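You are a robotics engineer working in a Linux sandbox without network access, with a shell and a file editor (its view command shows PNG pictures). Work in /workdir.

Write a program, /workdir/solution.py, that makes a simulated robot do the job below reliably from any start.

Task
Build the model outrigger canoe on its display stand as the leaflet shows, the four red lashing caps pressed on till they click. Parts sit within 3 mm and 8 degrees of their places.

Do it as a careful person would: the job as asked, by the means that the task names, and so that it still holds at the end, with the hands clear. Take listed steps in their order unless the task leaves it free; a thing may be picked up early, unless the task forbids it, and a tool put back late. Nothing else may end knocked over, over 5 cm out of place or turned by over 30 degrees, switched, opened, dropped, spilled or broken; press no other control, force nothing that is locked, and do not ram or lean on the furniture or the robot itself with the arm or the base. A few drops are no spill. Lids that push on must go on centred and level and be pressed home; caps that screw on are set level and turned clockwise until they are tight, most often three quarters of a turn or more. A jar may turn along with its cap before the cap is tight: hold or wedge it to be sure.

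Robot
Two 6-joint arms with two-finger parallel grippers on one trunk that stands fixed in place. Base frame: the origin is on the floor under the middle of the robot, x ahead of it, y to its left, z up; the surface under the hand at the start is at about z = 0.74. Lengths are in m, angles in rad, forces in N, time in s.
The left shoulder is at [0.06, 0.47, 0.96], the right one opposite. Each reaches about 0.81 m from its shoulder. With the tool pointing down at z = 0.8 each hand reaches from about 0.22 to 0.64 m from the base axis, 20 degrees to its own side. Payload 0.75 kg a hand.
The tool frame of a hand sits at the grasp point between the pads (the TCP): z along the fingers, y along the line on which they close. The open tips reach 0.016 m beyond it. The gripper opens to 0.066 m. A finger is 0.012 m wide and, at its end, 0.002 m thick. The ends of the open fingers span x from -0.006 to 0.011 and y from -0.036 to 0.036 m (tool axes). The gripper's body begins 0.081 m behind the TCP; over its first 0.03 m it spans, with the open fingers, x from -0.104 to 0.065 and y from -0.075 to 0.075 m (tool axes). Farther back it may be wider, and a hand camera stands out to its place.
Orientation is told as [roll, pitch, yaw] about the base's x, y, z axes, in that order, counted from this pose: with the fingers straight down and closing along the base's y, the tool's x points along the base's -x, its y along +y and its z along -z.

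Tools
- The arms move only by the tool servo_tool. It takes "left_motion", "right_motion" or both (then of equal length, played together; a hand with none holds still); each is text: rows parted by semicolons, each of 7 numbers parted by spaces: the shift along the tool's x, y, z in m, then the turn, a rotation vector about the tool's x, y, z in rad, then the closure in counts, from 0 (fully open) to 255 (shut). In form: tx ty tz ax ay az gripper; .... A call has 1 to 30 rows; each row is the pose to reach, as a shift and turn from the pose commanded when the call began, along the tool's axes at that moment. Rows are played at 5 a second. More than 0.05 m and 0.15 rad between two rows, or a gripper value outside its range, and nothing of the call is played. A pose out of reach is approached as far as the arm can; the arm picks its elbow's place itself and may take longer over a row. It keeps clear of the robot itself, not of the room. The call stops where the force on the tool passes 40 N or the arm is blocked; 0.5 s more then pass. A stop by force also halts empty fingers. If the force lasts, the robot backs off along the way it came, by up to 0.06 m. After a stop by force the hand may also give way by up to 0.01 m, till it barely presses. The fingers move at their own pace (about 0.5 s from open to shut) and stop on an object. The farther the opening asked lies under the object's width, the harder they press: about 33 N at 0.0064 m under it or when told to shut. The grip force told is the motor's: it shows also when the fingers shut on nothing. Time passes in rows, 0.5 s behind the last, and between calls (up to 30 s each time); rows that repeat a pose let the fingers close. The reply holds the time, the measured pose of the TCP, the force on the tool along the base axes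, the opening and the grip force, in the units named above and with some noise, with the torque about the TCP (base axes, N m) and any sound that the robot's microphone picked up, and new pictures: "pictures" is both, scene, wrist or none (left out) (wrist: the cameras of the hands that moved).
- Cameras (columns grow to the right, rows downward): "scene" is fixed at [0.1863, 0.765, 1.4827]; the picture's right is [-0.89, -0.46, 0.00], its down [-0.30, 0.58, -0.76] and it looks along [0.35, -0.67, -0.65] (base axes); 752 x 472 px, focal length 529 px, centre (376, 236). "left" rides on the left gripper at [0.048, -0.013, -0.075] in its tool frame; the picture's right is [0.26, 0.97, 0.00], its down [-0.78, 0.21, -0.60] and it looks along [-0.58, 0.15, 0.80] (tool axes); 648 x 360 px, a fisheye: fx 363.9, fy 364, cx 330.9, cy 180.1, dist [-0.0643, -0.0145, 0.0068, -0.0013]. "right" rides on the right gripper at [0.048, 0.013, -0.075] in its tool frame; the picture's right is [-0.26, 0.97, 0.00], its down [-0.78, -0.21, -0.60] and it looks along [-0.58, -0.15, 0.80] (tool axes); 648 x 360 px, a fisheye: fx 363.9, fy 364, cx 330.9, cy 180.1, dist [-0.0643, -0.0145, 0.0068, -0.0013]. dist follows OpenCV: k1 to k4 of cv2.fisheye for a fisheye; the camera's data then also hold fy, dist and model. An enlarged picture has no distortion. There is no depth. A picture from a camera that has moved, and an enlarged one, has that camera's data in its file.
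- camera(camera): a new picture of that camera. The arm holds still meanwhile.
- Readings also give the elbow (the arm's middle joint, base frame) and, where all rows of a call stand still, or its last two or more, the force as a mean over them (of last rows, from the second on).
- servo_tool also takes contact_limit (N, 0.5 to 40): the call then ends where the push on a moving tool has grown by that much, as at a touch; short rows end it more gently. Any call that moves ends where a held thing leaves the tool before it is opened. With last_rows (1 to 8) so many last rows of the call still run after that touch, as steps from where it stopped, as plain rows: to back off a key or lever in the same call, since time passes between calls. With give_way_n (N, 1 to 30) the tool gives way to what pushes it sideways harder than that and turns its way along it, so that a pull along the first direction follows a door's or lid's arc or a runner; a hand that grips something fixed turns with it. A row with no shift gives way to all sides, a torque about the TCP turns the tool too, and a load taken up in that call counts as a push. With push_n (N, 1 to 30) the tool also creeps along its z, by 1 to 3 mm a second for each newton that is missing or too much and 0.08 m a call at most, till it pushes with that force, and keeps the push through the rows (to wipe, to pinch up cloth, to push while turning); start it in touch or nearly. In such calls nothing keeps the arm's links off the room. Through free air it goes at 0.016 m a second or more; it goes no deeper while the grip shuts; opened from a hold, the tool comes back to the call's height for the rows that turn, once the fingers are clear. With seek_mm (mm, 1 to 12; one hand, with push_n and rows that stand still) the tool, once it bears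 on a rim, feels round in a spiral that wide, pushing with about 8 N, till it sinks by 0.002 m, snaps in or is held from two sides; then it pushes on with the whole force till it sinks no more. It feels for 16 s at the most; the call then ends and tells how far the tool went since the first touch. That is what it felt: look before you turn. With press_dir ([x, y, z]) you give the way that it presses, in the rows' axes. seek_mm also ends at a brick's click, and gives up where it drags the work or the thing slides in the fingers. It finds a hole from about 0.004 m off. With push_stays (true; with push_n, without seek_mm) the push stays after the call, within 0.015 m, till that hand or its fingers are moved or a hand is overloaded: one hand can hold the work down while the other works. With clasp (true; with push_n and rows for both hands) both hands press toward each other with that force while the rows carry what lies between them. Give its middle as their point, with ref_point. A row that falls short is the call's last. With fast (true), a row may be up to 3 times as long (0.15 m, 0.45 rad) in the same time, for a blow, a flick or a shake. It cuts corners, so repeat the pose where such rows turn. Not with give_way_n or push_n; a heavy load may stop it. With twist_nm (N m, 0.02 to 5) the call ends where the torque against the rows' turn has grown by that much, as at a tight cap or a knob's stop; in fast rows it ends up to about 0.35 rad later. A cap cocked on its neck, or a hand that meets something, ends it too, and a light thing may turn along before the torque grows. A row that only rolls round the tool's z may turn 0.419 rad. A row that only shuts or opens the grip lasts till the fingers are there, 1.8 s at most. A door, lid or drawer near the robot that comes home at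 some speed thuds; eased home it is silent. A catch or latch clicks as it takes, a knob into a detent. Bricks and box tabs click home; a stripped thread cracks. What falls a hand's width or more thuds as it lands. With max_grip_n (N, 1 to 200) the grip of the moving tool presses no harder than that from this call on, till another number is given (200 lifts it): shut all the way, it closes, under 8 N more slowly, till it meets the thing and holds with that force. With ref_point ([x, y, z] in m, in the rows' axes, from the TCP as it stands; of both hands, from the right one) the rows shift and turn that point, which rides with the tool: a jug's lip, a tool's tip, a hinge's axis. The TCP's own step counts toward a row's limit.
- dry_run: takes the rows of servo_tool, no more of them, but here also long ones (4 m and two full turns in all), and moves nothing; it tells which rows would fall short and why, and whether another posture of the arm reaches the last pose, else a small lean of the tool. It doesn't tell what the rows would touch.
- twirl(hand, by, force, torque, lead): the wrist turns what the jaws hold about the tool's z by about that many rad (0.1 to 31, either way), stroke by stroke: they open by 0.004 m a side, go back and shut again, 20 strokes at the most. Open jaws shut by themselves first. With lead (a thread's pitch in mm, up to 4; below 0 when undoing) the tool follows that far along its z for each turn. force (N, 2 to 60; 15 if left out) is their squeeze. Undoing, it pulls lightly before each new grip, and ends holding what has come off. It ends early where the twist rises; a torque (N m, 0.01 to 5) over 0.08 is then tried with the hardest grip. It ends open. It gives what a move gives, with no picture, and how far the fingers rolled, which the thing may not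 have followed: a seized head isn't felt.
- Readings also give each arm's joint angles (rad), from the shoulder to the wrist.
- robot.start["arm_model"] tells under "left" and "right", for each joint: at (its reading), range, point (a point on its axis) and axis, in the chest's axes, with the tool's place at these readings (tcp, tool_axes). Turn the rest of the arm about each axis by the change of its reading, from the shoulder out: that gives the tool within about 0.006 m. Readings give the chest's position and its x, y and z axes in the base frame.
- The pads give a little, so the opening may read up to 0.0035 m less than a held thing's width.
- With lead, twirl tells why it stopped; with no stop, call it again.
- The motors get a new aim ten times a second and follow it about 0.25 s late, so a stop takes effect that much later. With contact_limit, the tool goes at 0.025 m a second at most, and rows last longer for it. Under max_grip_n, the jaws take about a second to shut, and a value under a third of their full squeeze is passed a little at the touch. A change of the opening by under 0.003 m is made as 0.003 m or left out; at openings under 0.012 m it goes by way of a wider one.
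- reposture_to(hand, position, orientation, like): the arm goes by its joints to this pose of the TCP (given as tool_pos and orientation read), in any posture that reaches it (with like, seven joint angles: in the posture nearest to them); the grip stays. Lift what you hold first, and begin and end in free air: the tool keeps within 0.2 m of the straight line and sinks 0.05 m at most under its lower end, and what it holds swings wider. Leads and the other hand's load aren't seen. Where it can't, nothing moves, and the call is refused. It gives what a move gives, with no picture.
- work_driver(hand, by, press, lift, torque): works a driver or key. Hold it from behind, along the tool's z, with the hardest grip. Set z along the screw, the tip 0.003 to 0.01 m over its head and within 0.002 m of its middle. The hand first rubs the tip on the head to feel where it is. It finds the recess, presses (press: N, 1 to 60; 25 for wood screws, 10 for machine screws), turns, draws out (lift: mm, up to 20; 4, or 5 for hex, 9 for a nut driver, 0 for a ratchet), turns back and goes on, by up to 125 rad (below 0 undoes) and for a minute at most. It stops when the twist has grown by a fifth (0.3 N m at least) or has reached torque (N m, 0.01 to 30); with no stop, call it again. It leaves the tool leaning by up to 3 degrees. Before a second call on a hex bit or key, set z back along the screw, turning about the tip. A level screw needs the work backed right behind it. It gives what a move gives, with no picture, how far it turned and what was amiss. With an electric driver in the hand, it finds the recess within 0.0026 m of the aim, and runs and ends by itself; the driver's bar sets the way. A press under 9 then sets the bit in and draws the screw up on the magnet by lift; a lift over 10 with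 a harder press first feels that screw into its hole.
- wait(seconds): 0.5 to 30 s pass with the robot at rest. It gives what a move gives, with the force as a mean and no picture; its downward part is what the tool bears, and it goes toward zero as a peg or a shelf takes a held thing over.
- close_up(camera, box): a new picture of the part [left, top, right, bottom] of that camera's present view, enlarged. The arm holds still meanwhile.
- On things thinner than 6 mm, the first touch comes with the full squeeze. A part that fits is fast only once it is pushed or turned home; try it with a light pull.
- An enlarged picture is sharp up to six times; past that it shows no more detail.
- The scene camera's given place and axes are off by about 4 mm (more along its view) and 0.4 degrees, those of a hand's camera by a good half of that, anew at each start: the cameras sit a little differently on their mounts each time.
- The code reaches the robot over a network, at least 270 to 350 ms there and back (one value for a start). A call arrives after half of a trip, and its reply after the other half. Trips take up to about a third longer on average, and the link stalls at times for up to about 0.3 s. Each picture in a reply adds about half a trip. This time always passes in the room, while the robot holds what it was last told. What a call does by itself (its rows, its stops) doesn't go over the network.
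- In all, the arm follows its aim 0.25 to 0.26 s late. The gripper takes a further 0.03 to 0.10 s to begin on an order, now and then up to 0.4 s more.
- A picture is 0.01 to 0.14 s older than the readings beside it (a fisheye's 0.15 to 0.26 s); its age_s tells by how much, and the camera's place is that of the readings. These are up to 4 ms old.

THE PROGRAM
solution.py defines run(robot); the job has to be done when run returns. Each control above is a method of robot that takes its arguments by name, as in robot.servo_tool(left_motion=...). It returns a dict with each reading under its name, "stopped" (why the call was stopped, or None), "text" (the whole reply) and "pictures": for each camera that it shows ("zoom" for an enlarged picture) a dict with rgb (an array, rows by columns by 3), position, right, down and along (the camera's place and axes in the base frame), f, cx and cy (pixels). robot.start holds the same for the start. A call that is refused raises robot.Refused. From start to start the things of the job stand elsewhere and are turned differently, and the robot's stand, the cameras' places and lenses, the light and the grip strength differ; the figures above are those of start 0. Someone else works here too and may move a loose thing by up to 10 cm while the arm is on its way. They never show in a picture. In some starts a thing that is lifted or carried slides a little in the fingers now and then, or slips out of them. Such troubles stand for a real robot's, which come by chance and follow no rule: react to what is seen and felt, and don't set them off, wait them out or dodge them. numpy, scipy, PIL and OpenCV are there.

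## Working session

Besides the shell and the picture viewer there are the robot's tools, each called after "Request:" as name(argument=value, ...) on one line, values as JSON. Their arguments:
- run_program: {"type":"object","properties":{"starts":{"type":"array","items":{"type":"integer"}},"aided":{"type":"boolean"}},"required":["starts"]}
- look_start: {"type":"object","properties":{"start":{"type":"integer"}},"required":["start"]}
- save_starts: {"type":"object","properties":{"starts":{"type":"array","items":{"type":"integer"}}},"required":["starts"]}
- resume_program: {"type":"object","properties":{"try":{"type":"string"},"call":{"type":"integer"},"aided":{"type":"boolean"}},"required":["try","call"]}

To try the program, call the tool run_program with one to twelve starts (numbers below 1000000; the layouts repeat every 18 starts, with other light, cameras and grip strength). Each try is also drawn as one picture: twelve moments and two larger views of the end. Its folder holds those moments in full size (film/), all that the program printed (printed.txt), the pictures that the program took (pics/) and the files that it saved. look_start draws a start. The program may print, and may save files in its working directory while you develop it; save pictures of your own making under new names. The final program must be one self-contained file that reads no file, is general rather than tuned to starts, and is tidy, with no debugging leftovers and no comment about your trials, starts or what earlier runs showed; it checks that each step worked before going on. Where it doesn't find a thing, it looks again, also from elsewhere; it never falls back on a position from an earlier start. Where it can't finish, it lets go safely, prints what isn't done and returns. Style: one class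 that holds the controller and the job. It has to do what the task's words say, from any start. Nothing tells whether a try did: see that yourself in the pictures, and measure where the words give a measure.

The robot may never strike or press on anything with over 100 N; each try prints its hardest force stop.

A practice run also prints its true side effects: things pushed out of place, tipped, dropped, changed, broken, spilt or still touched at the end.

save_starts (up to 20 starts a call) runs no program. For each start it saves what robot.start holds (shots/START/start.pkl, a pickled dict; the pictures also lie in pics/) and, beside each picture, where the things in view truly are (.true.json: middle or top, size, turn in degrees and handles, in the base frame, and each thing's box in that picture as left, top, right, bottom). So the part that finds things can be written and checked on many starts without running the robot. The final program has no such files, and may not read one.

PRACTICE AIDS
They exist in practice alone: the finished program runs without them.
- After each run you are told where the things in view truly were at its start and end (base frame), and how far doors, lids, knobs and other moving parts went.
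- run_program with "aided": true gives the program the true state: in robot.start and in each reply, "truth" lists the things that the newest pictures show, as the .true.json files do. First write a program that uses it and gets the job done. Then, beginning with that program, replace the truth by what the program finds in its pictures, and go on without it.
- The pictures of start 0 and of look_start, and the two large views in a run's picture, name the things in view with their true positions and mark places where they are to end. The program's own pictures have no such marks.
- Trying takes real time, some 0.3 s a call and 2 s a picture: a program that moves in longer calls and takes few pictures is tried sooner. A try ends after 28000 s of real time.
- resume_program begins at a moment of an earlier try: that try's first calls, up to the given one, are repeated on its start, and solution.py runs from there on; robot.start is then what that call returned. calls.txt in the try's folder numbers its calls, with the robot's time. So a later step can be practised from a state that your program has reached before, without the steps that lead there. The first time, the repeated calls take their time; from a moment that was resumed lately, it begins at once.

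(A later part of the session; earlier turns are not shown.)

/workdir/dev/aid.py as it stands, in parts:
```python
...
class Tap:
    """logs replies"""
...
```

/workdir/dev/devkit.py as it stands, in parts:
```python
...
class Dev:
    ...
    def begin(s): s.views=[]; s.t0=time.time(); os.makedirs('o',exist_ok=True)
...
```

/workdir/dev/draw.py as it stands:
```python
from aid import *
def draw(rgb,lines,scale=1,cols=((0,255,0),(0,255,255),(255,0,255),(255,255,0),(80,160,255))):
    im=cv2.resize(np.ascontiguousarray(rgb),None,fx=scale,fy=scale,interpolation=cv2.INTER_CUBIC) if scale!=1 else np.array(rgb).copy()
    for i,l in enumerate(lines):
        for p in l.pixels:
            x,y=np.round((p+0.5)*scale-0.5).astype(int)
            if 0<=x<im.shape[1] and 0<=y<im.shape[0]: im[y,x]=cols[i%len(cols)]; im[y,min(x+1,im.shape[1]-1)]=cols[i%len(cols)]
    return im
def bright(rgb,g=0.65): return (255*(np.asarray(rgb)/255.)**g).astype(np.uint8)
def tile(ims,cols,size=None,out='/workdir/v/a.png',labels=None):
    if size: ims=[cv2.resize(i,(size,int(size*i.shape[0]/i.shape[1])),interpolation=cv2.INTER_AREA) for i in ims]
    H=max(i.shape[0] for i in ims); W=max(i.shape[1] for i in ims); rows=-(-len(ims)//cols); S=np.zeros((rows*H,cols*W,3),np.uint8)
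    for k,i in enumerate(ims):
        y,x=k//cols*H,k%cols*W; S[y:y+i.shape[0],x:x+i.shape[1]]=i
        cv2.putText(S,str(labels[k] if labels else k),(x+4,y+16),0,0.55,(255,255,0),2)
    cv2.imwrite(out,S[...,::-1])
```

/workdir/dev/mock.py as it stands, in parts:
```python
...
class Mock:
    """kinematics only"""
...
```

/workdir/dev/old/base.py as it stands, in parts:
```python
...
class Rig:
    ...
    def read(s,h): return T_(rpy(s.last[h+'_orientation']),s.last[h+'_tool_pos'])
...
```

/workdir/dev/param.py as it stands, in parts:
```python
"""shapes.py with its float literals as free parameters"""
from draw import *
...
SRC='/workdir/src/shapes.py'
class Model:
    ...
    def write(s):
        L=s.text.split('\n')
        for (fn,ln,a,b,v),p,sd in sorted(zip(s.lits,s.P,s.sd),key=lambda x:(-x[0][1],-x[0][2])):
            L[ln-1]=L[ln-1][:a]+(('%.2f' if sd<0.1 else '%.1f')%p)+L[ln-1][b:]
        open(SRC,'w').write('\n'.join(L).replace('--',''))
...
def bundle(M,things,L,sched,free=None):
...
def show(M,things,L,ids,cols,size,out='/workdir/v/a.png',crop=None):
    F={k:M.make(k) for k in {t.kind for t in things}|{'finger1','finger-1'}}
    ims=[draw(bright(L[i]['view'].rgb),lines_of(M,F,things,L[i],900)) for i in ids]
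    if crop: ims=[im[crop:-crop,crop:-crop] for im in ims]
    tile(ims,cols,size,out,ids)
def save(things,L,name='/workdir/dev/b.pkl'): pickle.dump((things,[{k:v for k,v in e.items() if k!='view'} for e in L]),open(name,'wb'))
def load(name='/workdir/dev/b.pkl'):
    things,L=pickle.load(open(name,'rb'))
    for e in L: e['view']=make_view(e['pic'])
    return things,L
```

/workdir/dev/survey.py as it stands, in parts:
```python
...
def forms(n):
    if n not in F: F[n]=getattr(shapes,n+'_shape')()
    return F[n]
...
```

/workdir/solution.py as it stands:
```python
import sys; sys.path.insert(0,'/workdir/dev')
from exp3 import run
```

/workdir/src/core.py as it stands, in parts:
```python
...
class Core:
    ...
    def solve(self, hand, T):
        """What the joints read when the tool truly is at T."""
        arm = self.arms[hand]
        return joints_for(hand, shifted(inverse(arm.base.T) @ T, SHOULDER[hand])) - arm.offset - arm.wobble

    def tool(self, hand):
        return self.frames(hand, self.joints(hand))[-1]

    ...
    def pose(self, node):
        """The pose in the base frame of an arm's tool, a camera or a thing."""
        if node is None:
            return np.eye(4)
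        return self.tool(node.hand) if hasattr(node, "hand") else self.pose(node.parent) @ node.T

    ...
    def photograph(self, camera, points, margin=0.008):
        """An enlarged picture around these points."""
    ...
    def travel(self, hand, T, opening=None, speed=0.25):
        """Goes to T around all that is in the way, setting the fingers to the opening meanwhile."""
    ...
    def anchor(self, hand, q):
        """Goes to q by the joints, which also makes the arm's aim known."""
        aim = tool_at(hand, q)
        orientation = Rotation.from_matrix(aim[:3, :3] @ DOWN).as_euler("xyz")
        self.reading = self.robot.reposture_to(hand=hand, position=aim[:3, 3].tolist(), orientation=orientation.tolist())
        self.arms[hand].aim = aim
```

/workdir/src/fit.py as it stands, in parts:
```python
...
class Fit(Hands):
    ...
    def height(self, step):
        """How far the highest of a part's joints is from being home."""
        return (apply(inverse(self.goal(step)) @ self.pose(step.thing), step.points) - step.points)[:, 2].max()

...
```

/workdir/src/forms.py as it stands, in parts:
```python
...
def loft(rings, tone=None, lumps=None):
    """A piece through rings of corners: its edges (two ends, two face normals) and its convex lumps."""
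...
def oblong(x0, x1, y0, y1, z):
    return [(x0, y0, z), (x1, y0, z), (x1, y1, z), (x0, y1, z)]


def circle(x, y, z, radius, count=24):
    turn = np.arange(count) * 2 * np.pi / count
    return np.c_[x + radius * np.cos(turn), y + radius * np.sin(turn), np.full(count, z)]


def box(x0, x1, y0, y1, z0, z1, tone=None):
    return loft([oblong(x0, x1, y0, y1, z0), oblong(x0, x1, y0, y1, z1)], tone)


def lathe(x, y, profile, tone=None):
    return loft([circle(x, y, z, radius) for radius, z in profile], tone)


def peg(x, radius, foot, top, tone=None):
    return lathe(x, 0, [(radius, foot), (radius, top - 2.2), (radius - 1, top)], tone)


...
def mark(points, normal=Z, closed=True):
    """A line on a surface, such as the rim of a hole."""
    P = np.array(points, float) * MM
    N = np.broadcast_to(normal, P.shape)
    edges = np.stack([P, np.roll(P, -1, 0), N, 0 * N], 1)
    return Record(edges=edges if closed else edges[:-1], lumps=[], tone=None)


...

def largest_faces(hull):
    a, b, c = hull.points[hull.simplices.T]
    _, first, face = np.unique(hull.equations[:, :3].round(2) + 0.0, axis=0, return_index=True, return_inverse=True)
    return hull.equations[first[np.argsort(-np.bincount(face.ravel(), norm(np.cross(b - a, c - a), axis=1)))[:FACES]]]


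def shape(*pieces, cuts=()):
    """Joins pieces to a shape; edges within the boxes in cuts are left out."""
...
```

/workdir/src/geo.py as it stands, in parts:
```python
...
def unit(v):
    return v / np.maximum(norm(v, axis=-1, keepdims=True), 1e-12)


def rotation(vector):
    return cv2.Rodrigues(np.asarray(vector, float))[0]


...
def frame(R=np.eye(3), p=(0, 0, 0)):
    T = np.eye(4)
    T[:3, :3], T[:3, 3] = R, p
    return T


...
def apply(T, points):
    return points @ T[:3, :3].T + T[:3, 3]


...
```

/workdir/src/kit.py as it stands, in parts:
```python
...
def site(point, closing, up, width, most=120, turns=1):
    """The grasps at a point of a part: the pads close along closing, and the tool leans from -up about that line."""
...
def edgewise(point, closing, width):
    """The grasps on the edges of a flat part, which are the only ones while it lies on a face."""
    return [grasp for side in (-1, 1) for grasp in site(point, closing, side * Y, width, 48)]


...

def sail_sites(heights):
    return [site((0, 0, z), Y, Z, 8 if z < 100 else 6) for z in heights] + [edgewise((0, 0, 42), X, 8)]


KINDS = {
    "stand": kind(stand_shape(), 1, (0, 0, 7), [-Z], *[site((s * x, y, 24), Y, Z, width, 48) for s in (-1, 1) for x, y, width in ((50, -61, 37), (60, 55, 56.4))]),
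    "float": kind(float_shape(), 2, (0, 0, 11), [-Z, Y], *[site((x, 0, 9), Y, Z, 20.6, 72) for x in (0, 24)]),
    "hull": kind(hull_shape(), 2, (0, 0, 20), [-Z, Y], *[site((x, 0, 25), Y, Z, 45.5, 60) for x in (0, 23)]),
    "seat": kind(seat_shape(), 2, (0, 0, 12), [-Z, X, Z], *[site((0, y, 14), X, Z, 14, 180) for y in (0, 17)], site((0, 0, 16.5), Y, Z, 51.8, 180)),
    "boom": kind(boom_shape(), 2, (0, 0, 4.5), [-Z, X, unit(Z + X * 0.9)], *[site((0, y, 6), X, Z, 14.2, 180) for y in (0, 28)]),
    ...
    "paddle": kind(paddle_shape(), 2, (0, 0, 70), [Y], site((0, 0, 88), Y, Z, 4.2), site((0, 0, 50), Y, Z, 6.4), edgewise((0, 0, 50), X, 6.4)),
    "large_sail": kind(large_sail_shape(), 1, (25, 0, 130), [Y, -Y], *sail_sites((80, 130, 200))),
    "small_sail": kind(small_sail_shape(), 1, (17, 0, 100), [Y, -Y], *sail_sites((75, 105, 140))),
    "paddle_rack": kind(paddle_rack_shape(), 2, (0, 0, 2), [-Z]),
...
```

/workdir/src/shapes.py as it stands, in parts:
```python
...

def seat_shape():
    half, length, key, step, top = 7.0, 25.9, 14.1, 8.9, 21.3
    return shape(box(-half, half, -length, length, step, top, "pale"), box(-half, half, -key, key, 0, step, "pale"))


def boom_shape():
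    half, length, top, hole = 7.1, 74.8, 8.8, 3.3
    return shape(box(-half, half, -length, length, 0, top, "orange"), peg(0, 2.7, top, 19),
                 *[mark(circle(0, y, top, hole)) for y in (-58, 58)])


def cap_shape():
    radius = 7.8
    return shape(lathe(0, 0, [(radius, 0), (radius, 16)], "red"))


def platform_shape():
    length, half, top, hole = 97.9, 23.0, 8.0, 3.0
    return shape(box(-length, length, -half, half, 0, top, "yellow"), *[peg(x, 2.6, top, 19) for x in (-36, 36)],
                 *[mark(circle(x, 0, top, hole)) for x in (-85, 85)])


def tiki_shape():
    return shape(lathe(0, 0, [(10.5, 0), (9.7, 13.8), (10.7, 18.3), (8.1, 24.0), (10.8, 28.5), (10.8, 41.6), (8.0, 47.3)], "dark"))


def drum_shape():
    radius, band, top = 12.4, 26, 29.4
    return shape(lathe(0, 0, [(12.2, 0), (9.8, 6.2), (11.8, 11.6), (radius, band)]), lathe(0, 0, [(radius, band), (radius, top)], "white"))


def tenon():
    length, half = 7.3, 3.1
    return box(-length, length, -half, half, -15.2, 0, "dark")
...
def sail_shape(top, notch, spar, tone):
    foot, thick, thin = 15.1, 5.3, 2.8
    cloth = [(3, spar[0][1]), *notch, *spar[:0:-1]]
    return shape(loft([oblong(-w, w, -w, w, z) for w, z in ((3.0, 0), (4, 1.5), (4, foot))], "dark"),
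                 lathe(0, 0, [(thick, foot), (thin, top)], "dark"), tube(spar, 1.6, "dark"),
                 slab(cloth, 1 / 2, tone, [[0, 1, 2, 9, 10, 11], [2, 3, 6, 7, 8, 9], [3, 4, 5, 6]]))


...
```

View /workdir/v/a.png

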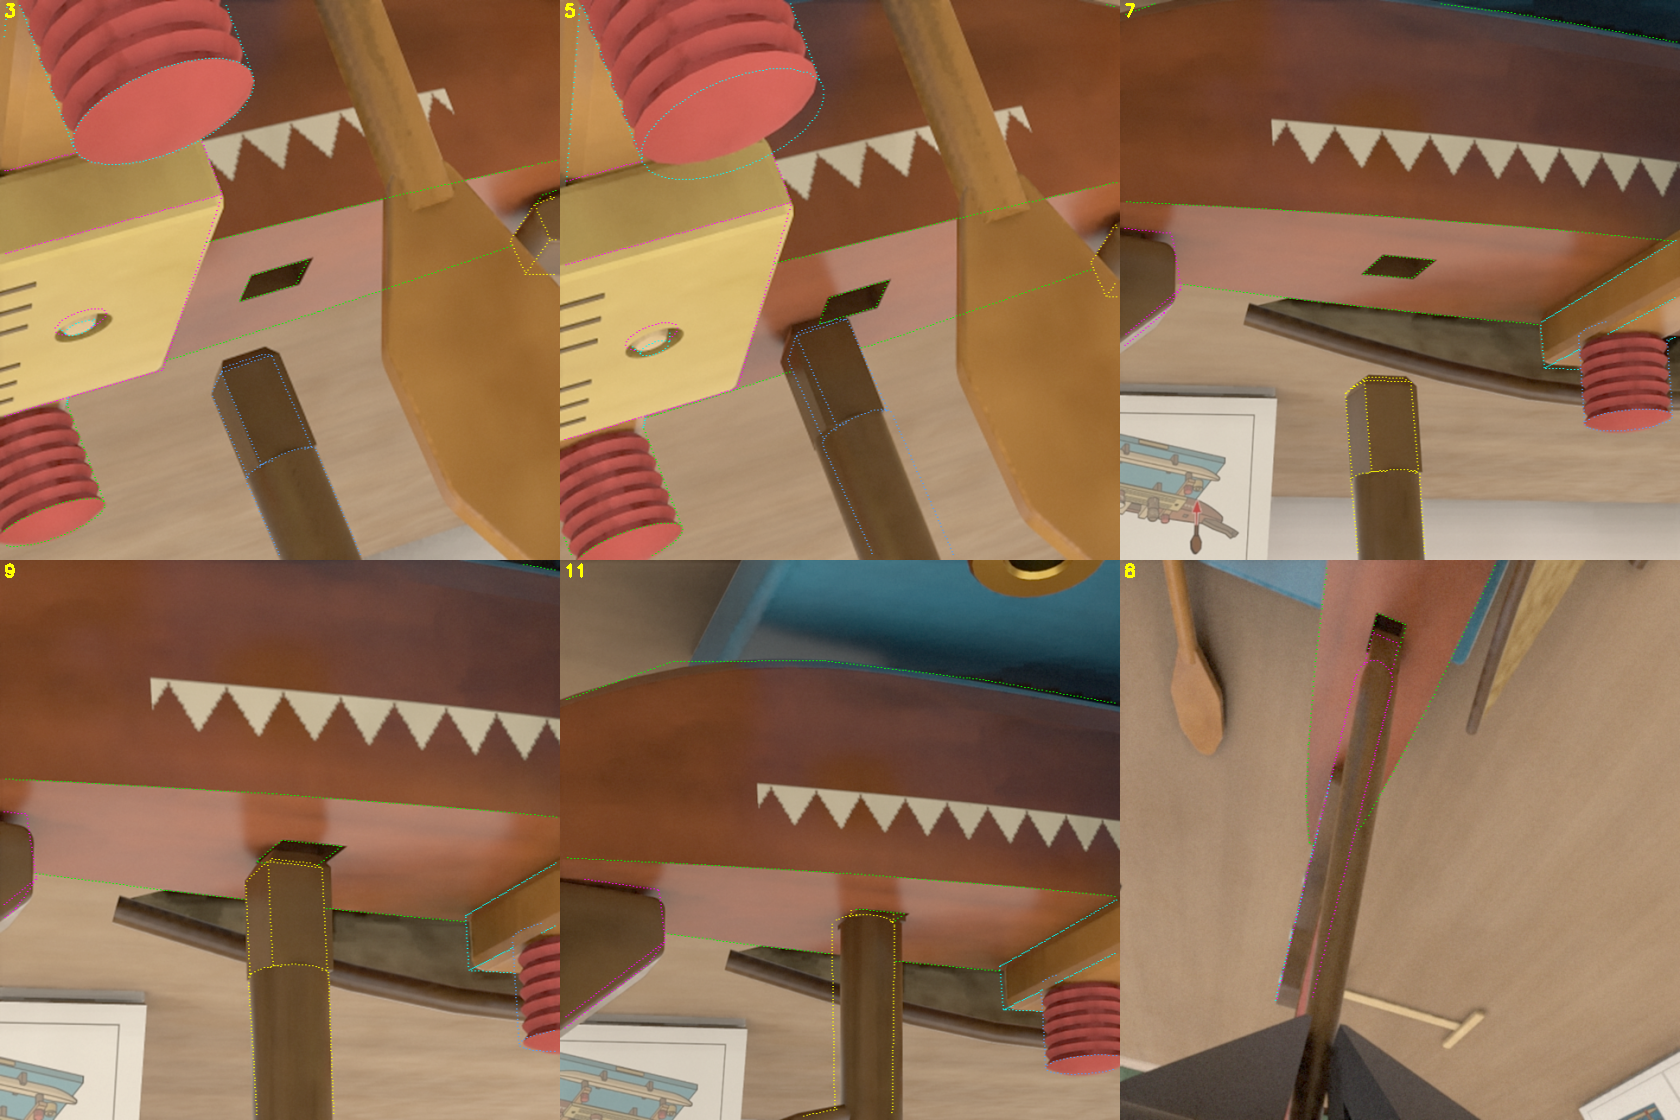

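```bash
cd /workdir/src; grep -n grip ../runs/030_start4/printed.txt; python - <<'E'
s=open('forms.py').read()
s=s.replace('''def lathe(x, y''','''def block(length, half, z0, z1, bevel, tone=None):
    """A box with its upper and lower edges broken."""
    piece = loft([oblong(c - length, length - c, c - half, half - c, z) for c, z in ((bevel, z0), (0, z0 + bevel), (0, z1 - bevel), (bevel, z1))], tone)
    piece.lumps = [np.concatenate(piece.lumps)]
    return piece


def lathe(x, y''')
s=s.replace('''def largest_faces''','''def painted(points, profile):
    """A line around a turned body, from points given as the arc from its -y side and the height."""
    arc, z = np.array(points, float)[:, :2].T
    radii, heights = np.transpose(profile)
    way = np.c_[np.sin(arc / radii[0]), -np.cos(arc / radii[0]), 0 * z]
    return mark(way * np.interp(z, heights, radii)[:, None] + np.outer(z, Z), way)


def largest_faces''')
open('forms.py','w').write(s)
s=open('shapes.py').read()
s=s.replace('15.1, 5.3, 2.8','15.2, 5.4, 2.8').replace('((3.0, 0), (4, 1.5)','((2.8, 0), (4, 1.5)')
a=s.index('def seat_shape'); b=s.index('def drum_shape')
s=s[:a]+'''def seat_shape():
    half, length, key, step, top = 7.0, 25.9, 14.1, 8.9, 22.0
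    return shape(block(half, length, step, top, 0.8, "pale"), box(-half, half, -key, key, 0, step, "pale"))


def boom_shape():
    half, length, top, hole = 7.4, 75.0, 9.6, 3.3
    return shape(block(half, length, 0, top, 0.8, "orange"), peg(0, 2.7, top, 19), *[mark(circle(0, y, top, hole)) for y in (-58, 58)])


def cap_shape():
    radius = 7.8
    return shape(lathe(0, 0, [(radius, 0), (radius, 16)], "red"))


def platform_shape():
    length, half, top, hole = 98.0, 23.0, 8.8, 3.3
    return shape(block(length, half, 0, top, 0.8, "yellow"), *[peg(x, 2.6, top, 19) for x in (-36, 36)],
                 *[mark(circle(x, 0, top, hole)) for x in (-85, 85)])


def tiki_shape():
    profile = [(10.5, 0), (9.7, 13.8), (10.7, 18.3), (8.1, 24.0), (10.8, 28.5), (10.8, 41.6), (8.0, 47.3)]
    eye, level, mouth, arms, elbow = 4.8, 37.7, 30.3, 13.4, 8.4
    lines = [circle(side * eye, level, 0, radius, 12) for side in (-1, 1) for radius in (4.3, 3.0, 1.5)]
    strokes = [(-7.3, mouth, 7.3, mouth), (0, 1.5, 0, 10.0), *[(s * x, arms, s * elbow, z) for s in (-1, 1) for x, z in ((1.3, arms), (elbow, 17.0))]]
    for ends in np.reshape(strokes, (-1, 2, 2)):
        middle, side = np.linspace(*ends, 5), unit(ends[1] - ends[0])[::-1] * 0.6
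        lines.append(np.r_[middle + side, middle[::-1] - side])
    return shape(lathe(0, 0, profile, "dark"), *[painted(line, profile) for line in lines])


'''+s[b:]
open('shapes.py','w').write(s)
E
cd ../dev; cat > u6.py <<'E'
from param import *
things,L=load(); M=Model()
L2=[L[i] for i in (12,13,14,15,16,17,18,19,20,21,22,23,24,*range(53,66),40,41,42)]
bundle(M,things,L2,[(5,2,1e-3),(5,2,0.5),(4,1.4,0.5),(4,1.2,0.5),(4,1.2,0.5)],free=['seat','boom','platform','tiki'])
for l,p,c in zip(M.lits,M.P,np.sqrt(np.diag(M.C))):
    if abs(p-l[4])>0.01: print(l[0][:5],l[4],'->%.1f+-%.1f'%(p,c),end=' | ')
for t in things:
    if t.kind in('tiki','platform'): print(t.kind,(t.T[:3,3]*1e3).round(1),Rotation.from_matrix(t.T[:3,:3]).as_euler('zyx',degrees=True).round(1))
show(M,things,L,[17,18,19,20,21,58,59,62],4,420,crop=170); pickle.dump(M.P,open('/tmp/P.pkl','wb')); save(things,L,'/tmp/b2.pkl')
E
time python u6.py
```

```text
3:[531 883s] grip left 0.0118 23.2
4:[541 908s] grip right 0.0113 23.0
6:[552 931s] grip left 0.0111 23.6
26:[582 990s] grip left 0.0111 22.8
42:[614 1043s] grip left 0.0035 23.1
58:[647 1105s] grip left 0.0059 22.5
76:[681 1156s] grip left 0.0076 23.3
94:[713 1203s] grip left 0.0059 23.4
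5 2 score 0.678 min 0.48
5 2 score 0.709 min 0.56
4 1.4 score 0.714 min 0.55
4 1.2 score 0.717 min 0.61
4 1.2 score 0.723 min 0.61
seat_ 7.0 ->7.0+-0.0 | seat_ 25.9 ->26.1+-0.1 | seat_ 14.1 ->14.2+-0.1 | seat_ 8.9 ->9.6+-0.1 | seat_ 22.0 ->21.6+-0.1 | seat_ 0.8 ->-0.0+-0.0 | boom_ 7.4 ->7.1+-0.0 | boom_ 75.0 ->74.9+-0.1 | boom_ 9.6 ->8.9+-0.1 | boom_ 3.3 ->3.3+-0.1 | boom_ 0.8 ->0.0+-0.0 | platf 98.0 ->98.5+-0.2 | platf 8.8 ->8.1+-0.1 | platf 3.3 ->2.9+-0.3 | platf 0.8 ->0.0+-0.1 | platf 2.6 ->2.7+-0.1 | tiki_ 10.5 ->10.7+-0.1 | tiki_ 9.7 ->9.8+-0.1 | tiki_ 13.8 ->14.0+-0.5 | tiki_ 10.7 ->10.7+-0.1 | tiki_ 18.3 ->18.3+-0.2 | tiki_ 8.1 ->7.9+-0.3 | tiki_ 24.0 ->23.7+-0.4 | tiki_ 10.8 ->11.0+-0.1 | tiki_ 28.5 ->28.6+-0.3 | tiki_ 10.8 ->10.9+-0.1 | tiki_ 41.6 ->41.3+-0.3 | tiki_ 47.3 ->47.3+-0.1 | tiki_ 4.8 ->4.8+-0.1 | tiki_ 37.7 ->37.9+-0.1 | tiki_ 30.3 ->30.5+-0.2 | tiki_ 13.4 ->13.8+-0.2 | tiki_ 8.4 ->8.6+-0.2 | tiki_ 4.3 ->4.4+-0.1 | tiki_ 3.0 ->3.0+-0.1 | tiki_ 1.5 ->1.4+-0.2 | tiki_ 7.3 ->7.0+-0.7 | tiki_ 7.3 ->7.1+-0.7 | tiki_ 1.5 ->1.4+-0.4 | tiki_ 10.0 ->10.3+-0.5 | tiki_ 1.3 ->1.3+-0.5 | tiki_ 17.0 ->17.3+-0.5 | tiki_ 0.6 ->0.7+-0.1 | platform [ 532.8 -434.8  743.6] [-65.8   2.5   0.2]
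tiki [429.5 246.7 740. ] [-78.4  -0.   -0. ]
real	0m13.811s
user	0m13.159s
sys	0m0.514s
```

View /workdir/v/a.png

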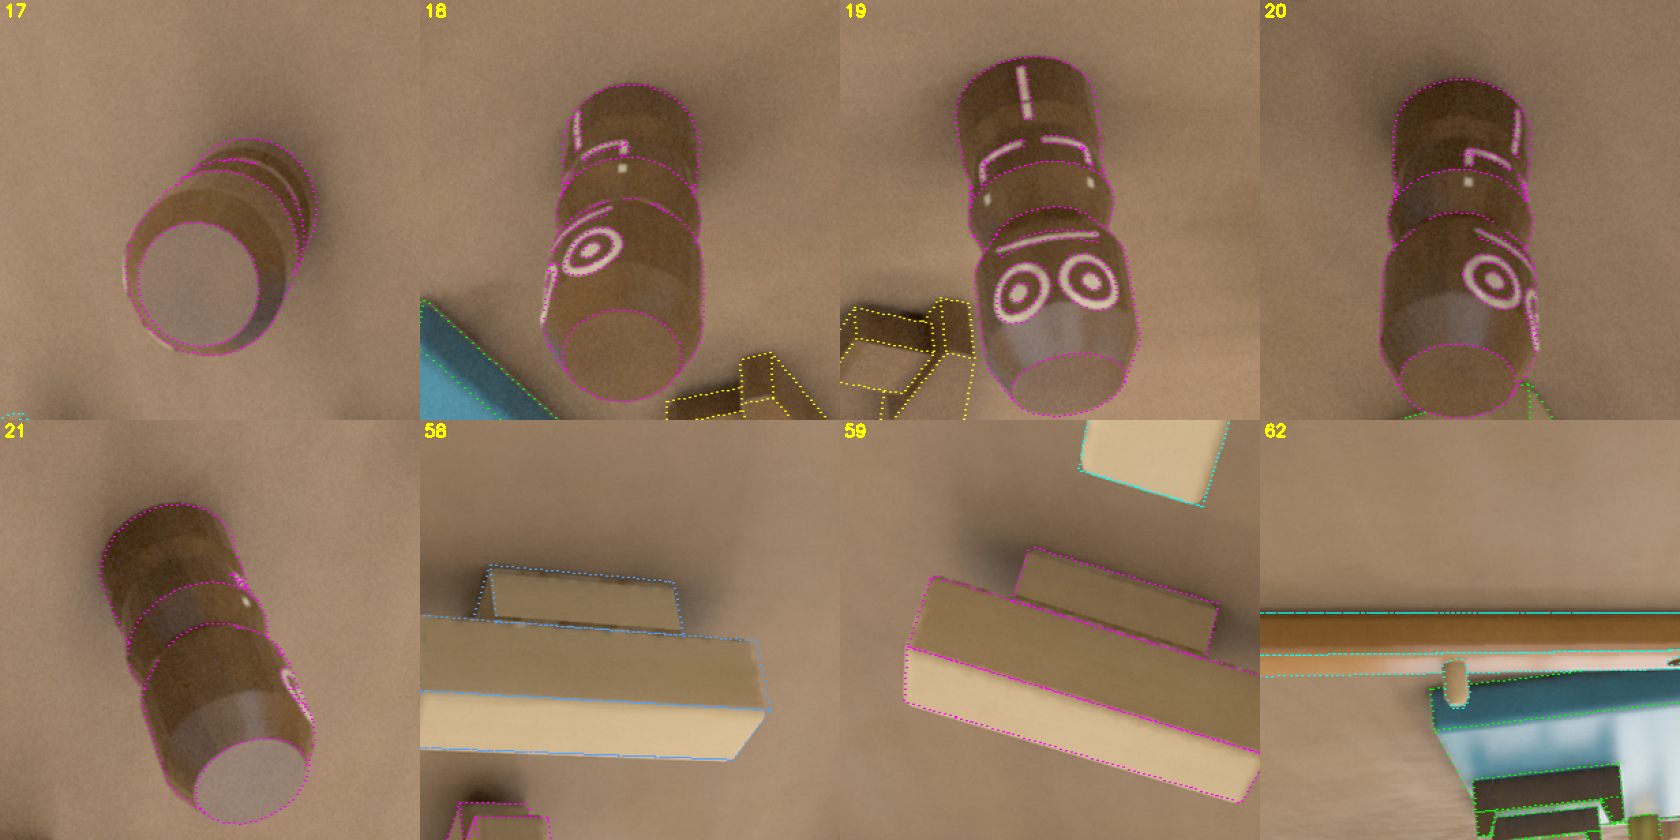

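```bash
cd /workdir/dev; cp /tmp/b2.pkl b.pkl; python - <<'E'
from param import *
M=Model(); M.P[:]=pickle.load(open('/tmp/P.pkl','rb')); M.write()
s=open(SRC).read()
a=s.index('def seat_shape'); b=s.index('def tiki_shape')
s=s[:a]+'''def seat_shape():
    half, length, key, step, top = 7.0, 26.0, 14.1, 9.2, 21.5
    return shape(box(-half, half, -length, length, step, top, "pale"), box(-half, half, -key, key, 0, step, "pale"))


def boom_shape():
    half, length, edge, top, hole = 7.1, 74.9, 8.9, 10.0, 3.5
    return shape(box(-half, half, -length, length, 0, edge, "orange"), peg(0, 2.7, top, 19), *[mark(circle(0, y, top, hole)) for y in (-58, 58)])


def cap_shape():
    radius = 7.8
    return shape(lathe(0, 0, [(radius, 0), (radius, 16)], "red"))


def platform_shape():
    length, half, edge, top, hole = 98.0, 23.0, 8.1, 9.0, 3.5
    return shape(box(-length, length, -half, half, 0, edge, "yellow"), *[peg(x, 2.7, top, 19) for x in (-36, 36)],
                 *[mark(circle(x, 0, top, hole)) for x in (-85, 85)])


'''+s[b:]
open(SRC,'w').write(s)
s=open('../src/forms.py').read(); a=s.index('def block'); b=s.index('def lathe'); open('../src/forms.py','w').write(s[:a]+s[b:])
E
cat > u6.py <<'E'
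from param import *
things,L=load(); M=Model()
L2=[L[i] for i in (*range(53,66),40,41,42)]
bundle(M,things,L2,[(5,2,1e-3),(5,2,0.5),(4,1.4,0.5),(4,1.2,0.5),(4,1.2,0.5)],free=['boom','platform'])
for l,p,c in zip(M.lits,M.P,np.sqrt(np.diag(M.C))):
    if abs(p-l[4])>0.01: print(l[0][:5],l[4],'->%.1f+-%.1f'%(p,c),end=' | ')
show(M,things,L,[53,54,55,63,64,65],3,600,crop=60)
E
python u6.py
```

```text
5 2 score 0.728 min 0.65
5 2 score 0.737 min 0.67
4 1.4 score 0.749 min 0.68
4 1.2 score 0.745 min 0.68
4 1.2 score 0.746 min 0.68
boom_ 7.1 ->7.1+-0.0 | boom_ 74.9 ->74.8+-0.1 | boom_ 8.9 ->8.8+-0.1 | boom_ 10.0 ->9.4+-0.1 | boom_ 3.5 ->3.3+-0.1 | boom_ 2.7 ->2.8+-0.1 | platf 98.0 ->98.5+-0.2 | platf 23.0 ->23.1+-0.1 | platf 8.1 ->7.9+-0.1 | platf 9.0 ->8.7+-0.2 | platf 3.5 ->2.8+-0.2 | 
```

View /workdir/v/a.png

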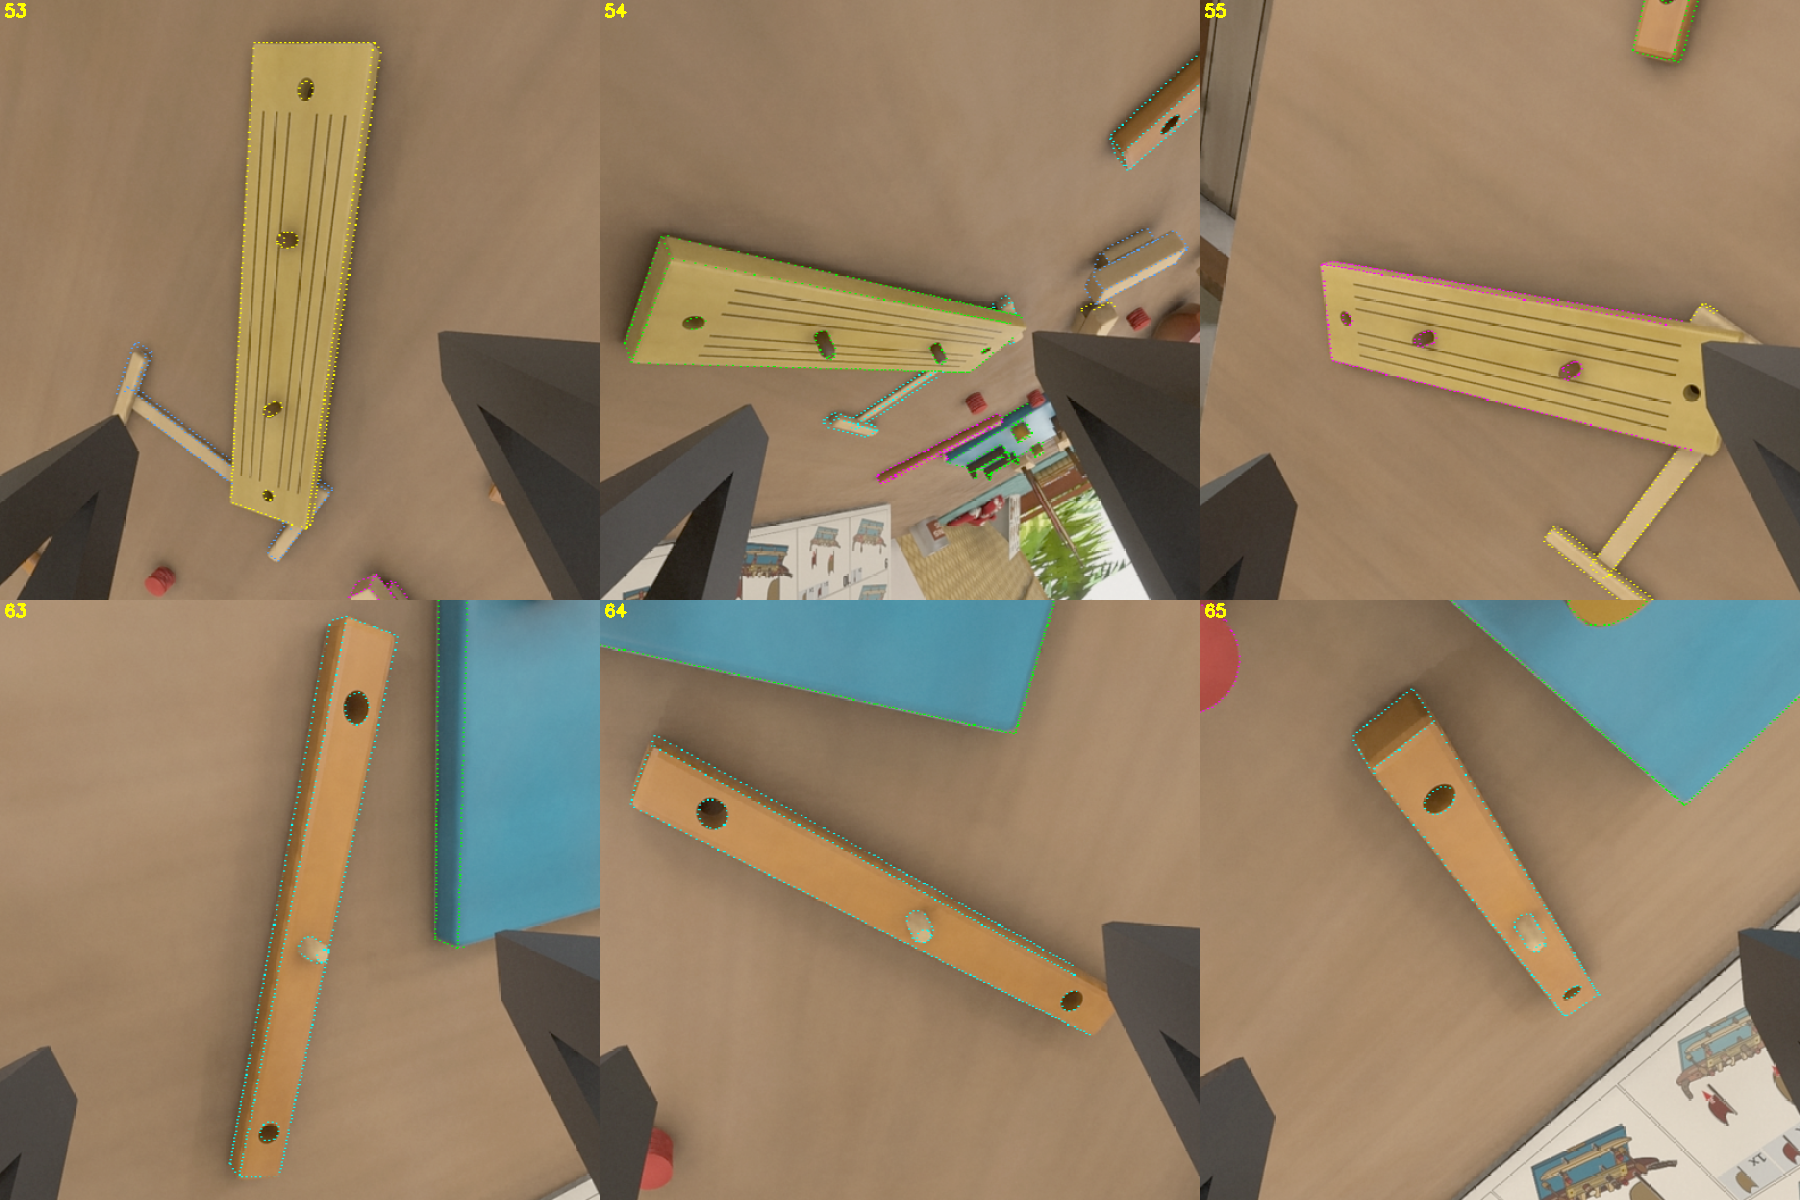

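```bash
cd /workdir/src; python - <<'E'
s=open('shapes.py').read()
s=s.replace('7.1, 74.9, 8.9, 10.0, 3.5','7.1, 74.9, 8.8, 9.5, 3.3').replace('98.0, 23.0, 8.1, 9.0, 3.5','98.0, 23.0, 8.0, 8.8, 3.1').replace('peg(x, 2.7, top, 19) for x in (-36, 36)','peg(x, 2.7, top, 19, "dark") for x in (-36, 36)').replace('peg(0, 2.7, top, 19)','peg(0, 2.8, top, 19, "pale")')
open('shapes.py','w').write(s)
s=open('kit.py').read()
s=s.replace('''def sail_sites(heights):
    return [site((0, 0, z), Y, Z, 8 if z < 100 else 6) for z in heights] + [edgewise((0, 0, 42), X, 8)]''','''def sail_sites(top, heights):
    widths = np.interp([*heights, 36], [15, top], [10.8, 5.6])
    return [site((0, 0, z), Y, Z, width) for z, width in zip(heights, widths)] + [edgewise((0, 0, 36), X, widths[-1])]''')
s=s.replace('sail_sites((80, 130, 200))','sail_sites(230, (40, 75, 125, 195))').replace('sail_sites((75, 105, 140))','sail_sites(170, (40, 72, 102, 137))')
s=s.replace('(25, 0, 130)','(25, 0, 125)')
open('kit.py','w').write(s)
E
cd ../dev; cat > exp4.py <<'E'
from devkit import *
from hands import *
class Exp(Dev,Hands): pass
def run(robot):
    b=Exp(Tap(robot)); b.begin(); log=[]
    for h in HANDS: b.anchor(h,b.solve(h,frame(DOWN,[*b.tool(h)[:2,3],1.08])))
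    for h in HANDS: b.travel(h,frame(DOWN,[0.24,0.42*SIDE[h],1.08]))
    for h in HANDS:
        c=b.arms[h].camera
        for x,y,yaw in ((0.31,0.07,-0.15),(0.44,0.2,-0.5),(0.48,0.46,-0.15),(0.3,0.36,-0.15)):
            T=frame(rotation(Z*yaw*SIDE[h])@DOWN,[x,y*SIDE[h],1.07]); b.travel(h,T)
            P=apply(b.pose(c),unit(np.array([[0,-0.25,1]]))*0.42); v=b.photograph(c,P,0.24)
            log.append(dict(pic=b.robot.last['pictures']['zoom'],Tc=b.pose(c),hand=h,reading={k:v for k,v in b.reading.items() if k!='pictures'}))
        b.travel(h,frame(DOWN,[0.24,0.42*SIDE[h],1.08]))
    pickle.dump((robot.start,log),open('survey.pkl','wb'))
E
python - <<'E'
import os; os.chdir('/tmp')
import sys; sys.path.insert(0,'/workdir/dev')
from mock import *
import exp4
exp4.run(Mock(0)); print([(k,len(v.grasps)) for k,v in KINDS.items()] if 0 else 'ok')
E
printf "import sys; sys.path.insert(0,'/workdir/dev')\nfrom exp4 import run\n" > ../solution.py
```

```text
ok
```

Request:
run_program(starts=[0,5,13,15])

```text
start 0: the program ran to its end; ended at 41 s after 22 calls; force stops 0; side effects: none; picture: runs/034_start0/film.png
truly, at the start (base frame, m): canoe display stand middle [0.597, 0.037, 0.758], turned -78.0 degrees; canoe hull middle [0.36, -0.023, 0.769], turned -95.0 degrees; outrigger float middle [0.438, 0.028, 0.769], turned -91.0 degrees; outrigger boom middle [0.458, -0.419, 0.749], turned 173.0 degrees; outrigger boom middle [0.627, -0.251, 0.749], turned -101.0 degrees; canoe seat middle [0.63, -0.196, 0.751], turned 64.0 degrees; canoe seat middle [0.368, -0.351, 0.751], turned 56.0 degrees; canoe seat middle [0.672, -0.402, 0.751], turned -95.0 degrees; bamboo platform middle [0.652, -0.534, 0.749], turned -31.0 degrees; tiki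 figure middle [0.46, 0.272, 0.764], turned -43.0 degrees; little drum middle [0.367, 0.38, 0.755], turned 145.0 degrees; carved prow middle [0.384, 0.266, 0.746], turned 66.0 degrees; tall stern post middle [0.51, 0.412, 0.791], turned -90.0 degrees; paddle middle [0.435, 0.4, 0.799], turned -90.0 degrees; paddle middle [0.435, 0.32, 0.799], turned -90.0 degrees; large beige sail middle [0.61, 0.393, 0.873], turned -90.0 degrees
truly, at the end (base frame, m): canoe display stand middle [0.597, 0.037, 0.758], turned -78.0 degrees; canoe hull middle [0.36, -0.023, 0.769], turned -95.0 degrees; outrigger float middle [0.438, 0.028, 0.769], turned -91.0 degrees; outrigger boom middle [0.458, -0.419, 0.749], turned 173.0 degrees; outrigger boom middle [0.627, -0.251, 0.749], turned -101.0 degrees; canoe seat middle [0.63, -0.196, 0.751], turned 64.0 degrees; canoe seat middle [0.368, -0.351, 0.751], turned 56.0 degrees; canoe seat middle [0.672, -0.402, 0.751], turned -95.0 degrees; bamboo platform middle [0.652, -0.534, 0.749], turned -31.0 degrees; tiki figure middle [0.46, 0.272, 0.764], turned -43.0 degrees; little drum middle [0.367, 0.38, 0.755], turned 145.0 degrees; carved prow middle [0.384, 0.266, 0.746], turned 66.0 degrees; tall stern post middle [0.51, 0.412, 0.791], turned -90.0 degrees; paddle middle [0.435, 0.4, 0.799], turned -90.0 degrees; paddle middle [0.435, 0.32, 0.799], turned -90.0 degrees; large beige sail middle [0.61, 0.393, 0.873], turned -90.0 degrees

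start 5: the program ran to its end; ended at 42 s after 22 calls; force stops 0; side effects: none; picture: runs/034_start5/film.png
truly, at the start (base frame, m): canoe display stand middle [0.664, 0.179, 0.758], turned -5.0 degrees; canoe hull middle [0.369, 0.139, 0.769], turned -93.0 degrees; outrigger float middle [0.446, 0.17, 0.769], turned -92.0 degrees; outrigger boom middle [0.66, -0.055, 0.749], turned 72.0 degrees; outrigger boom middle [0.606, -0.234, 0.749], turned -98.0 degrees; canoe seat middle [0.558, -0.146, 0.751], turned 114.0 degrees; canoe seat middle [0.402, -0.169, 0.751], turned 63.0 degrees; canoe seat middle [0.517, -0.368, 0.751], turned -121.0 degrees; bamboo platform middle [0.598, -0.302, 0.756], turned 1.0 degrees; tiki figure middle [0.479, 0.386, 0.764], turned -34.0 degrees; little drum middle [0.346, 0.466, 0.755], turned 163.0 degrees; carved prow middle [0.671, 0.48, 0.746], turned -141.0 degrees; tall stern post middle [0.51, 0.512, 0.791], turned -90.0 degrees; paddle middle [0.435, 0.5, 0.799], turned -90.0 degrees; paddle middle [0.435, 0.42, 0.799], turned -90.0 degrees; large beige sail middle [0.61, 0.493, 0.873], turned -90.0 degrees
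truly, at the end (base frame, m): canoe display stand middle [0.664, 0.179, 0.758], turned -5.0 degrees; canoe hull middle [0.369, 0.139, 0.769], turned -93.0 degrees; outrigger float middle [0.446, 0.17, 0.769], turned -92.0 degrees; outrigger boom middle [0.66, -0.055, 0.749], turned 72.0 degrees; outrigger boom middle [0.606, -0.234, 0.749], turned -98.0 degrees; canoe seat middle [0.558, -0.146, 0.751], turned 114.0 degrees; canoe seat middle [0.402, -0.169, 0.751], turned 63.0 degrees; canoe seat middle [0.517, -0.368, 0.751], turned -121.0 degrees; bamboo platform middle [0.598, -0.302, 0.756], turned 1.0 degrees; tiki figure middle [0.479, 0.386, 0.764], turned -34.0 degrees; little drum middle [0.346, 0.466, 0.755], turned 163.0 degrees; carved prow middle [0.671, 0.48, 0.746], turned -141.0 degrees; tall stern post middle [0.51, 0.512, 0.791], turned -90.0 degrees; paddle middle [0.435, 0.5, 0.799], turned -90.0 degrees; paddle middle [0.435, 0.42, 0.799], turned -90.0 degrees; large beige sail middle [0.61, 0.493, 0.873], turned -90.0 degrees

start 13: the program ran to its end; ended at 43 s after 22 calls; force stops 0; side effects: none; picture: runs/034_start13/film.png
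truly, at the start (base frame, m): canoe display stand middle [0.646, 0.104, 0.758], turned 177.0 degrees; canoe hull middle [0.321, 0.063, 0.769], turned -90.0 degrees; outrigger float middle [0.41, 0.065, 0.769], turned -78.0 degrees; outrigger boom middle [0.405, -0.198, 0.749], turned -96.0 degrees; outrigger boom middle [0.54, -0.099, 0.749], turned -28.0 degrees; canoe seat middle [0.542, -0.202, 0.751], turned -73.0 degrees; canoe seat middle [0.348, -0.292, 0.751], turned 18.0 degrees; canoe seat middle [0.633, -0.417, 0.751], turned -95.0 degrees; bamboo platform middle [0.538, -0.277, 0.749], turned -9.0 degrees; tiki figure middle [0.501, 0.231, 0.764], turned 87.0 degrees; little drum middle [0.266, 0.076, 0.755], turned -19.0 degrees; carved prow middle [0.323, 0.529, 0.746], turned -163.0 degrees; tall stern post middle [0.46, 0.462, 0.791], turned -90.0 degrees; paddle middle [0.385, 0.45, 0.799], turned -90.0 degrees; paddle middle [0.385, 0.37, 0.799], turned -90.0 degrees; large beige sail middle [0.56, 0.443, 0.873], turned -90.0 degrees
truly, at the end (base frame, m): canoe display stand middle [0.646, 0.104, 0.758], turned 177.0 degrees; canoe hull middle [0.321, 0.063, 0.769], turned -90.0 degrees; outrigger float middle [0.41, 0.065, 0.769], turned -78.0 degrees; outrigger boom middle [0.405, -0.198, 0.749], turned -96.0 degrees; outrigger boom middle [0.54, -0.099, 0.749], turned -28.0 degrees; canoe seat middle [0.542, -0.202, 0.751], turned -73.0 degrees; canoe seat middle [0.348, -0.292, 0.751], turned 18.0 degrees; canoe seat middle [0.633, -0.417, 0.751], turned -95.0 degrees; bamboo platform middle [0.538, -0.277, 0.749], turned -9.0 degrees; tiki figure middle [0.501, 0.231, 0.764], turned 87.0 degrees; little drum middle [0.266, 0.076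, 0.755], turned -19.0 degrees; carved prow middle [0.323, 0.529, 0.746], turned -163.0 degrees; tall stern post middle [0.46, 0.462, 0.791], turned -90.0 degrees; paddle middle [0.385, 0.45, 0.799], turned -90.0 degrees; paddle middle [0.385, 0.37, 0.799], turned -90.0 degrees; large beige sail middle [0.56, 0.443, 0.873], turned -90.0 degrees

start 15: the program ran to its end; ended at 44 s after 22 calls; force stops 0; side effects: none; picture: runs/034_start15/film.png
truly, at the start (base frame, m): canoe display stand middle [0.511, -0.008, 0.758], turned -91.0 degrees; canoe hull middle [0.303, -0.005, 0.769], turned 98.0 degrees; outrigger float middle [0.386, 0.0, 0.769], turned -90.0 degrees; outrigger boom middle [0.51, -0.221, 0.749], turned -88.0 degrees; outrigger boom middle [0.384, -0.52, 0.749], turned -92.0 degrees; canoe seat middle [0.653, -0.223, 0.751], turned 81.0 degrees; canoe seat middle [0.315, -0.338, 0.751], turned 176.0 degrees; canoe seat middle [0.309, -0.272, 0.751], turned 40.0 degrees; bamboo platform middle [0.579, -0.491, 0.749], turned -127.0 degrees; tiki figure middle [0.397, 0.438, 0.764], turned 91.0 degrees; little drum middle [0.676, 0.353, 0.755], turned 53.0 degrees; carved prow middle [0.655, 0.081, 0.746], turned -145.0 degrees; tall stern post middle [0.46, 0.412, 0.791], turned -90.0 degrees; paddle middle [0.385, 0.4, 0.799], turned -90.0 degrees; paddle middle [0.385, 0.32, 0.799], turned -90.0 degrees; large beige sail middle [0.56, 0.393, 0.873], turned -90.0 degrees
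truly, at the end (base frame, m): canoe display stand middle [0.511, -0.008, 0.758], turned -91.0 degrees; canoe hull middle [0.303, -0.005, 0.769], turned 98.0 degrees; outrigger float middle [0.386, 0.0, 0.769], turned -90.0 degrees; outrigger boom middle [0.51, -0.221, 0.749], turned -88.0 degrees; outrigger boom middle [0.384, -0.52, 0.749], turned -92.0 degrees; canoe seat middle [0.653, -0.223, 0.751], turned 81.0 degrees; canoe seat middle [0.315, -0.338, 0.751], turned 176.0 degrees; canoe seat middle [0.309, -0.272, 0.751], turned 40.0 degrees; bamboo platform middle [0.579, -0.491, 0.749], turned -127.0 degrees; tiki figure middle [0.397, 0.438, 0.764], turned 91.0 degrees; little drum middle [0.676, 0.353, 0.755], turned 53.0 degrees; carved prow middle [0.655, 0.081, 0.746], turned -145.0 degrees; tall stern post middle [0.46, 0.412, 0.791], turned -90.0 degrees; paddle middle [0.385, 0.4, 0.799], turned -90.0 degrees; paddle middle [0.385, 0.32, 0.799], turned -90.0 degrees; large beige sail middle [0.56, 0.393, 0.873], turned -90.0 degrees
```

```bash
cd /workdir/dev; python - <<'E'
from draw import *
ims=[]
for s in (0,13):
    st,log=pickle.load(open(f'../runs/034_start{s}/survey.pkl','rb')); ims+=[e['pic']['rgb'] for e in log]
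print([(round(e['pic']['f']),round(e['pic']['cx']),round(e['pic']['cy'])) for e in log])
tile(ims,4,400)
E
```

```text
[(424, 324, 462), (424, 324, 462), (424, 324, 462), (424, 324, 462), (424, 324, 462), (424, 324, 462), (424, 324, 462), (424, 324, 462)]
```

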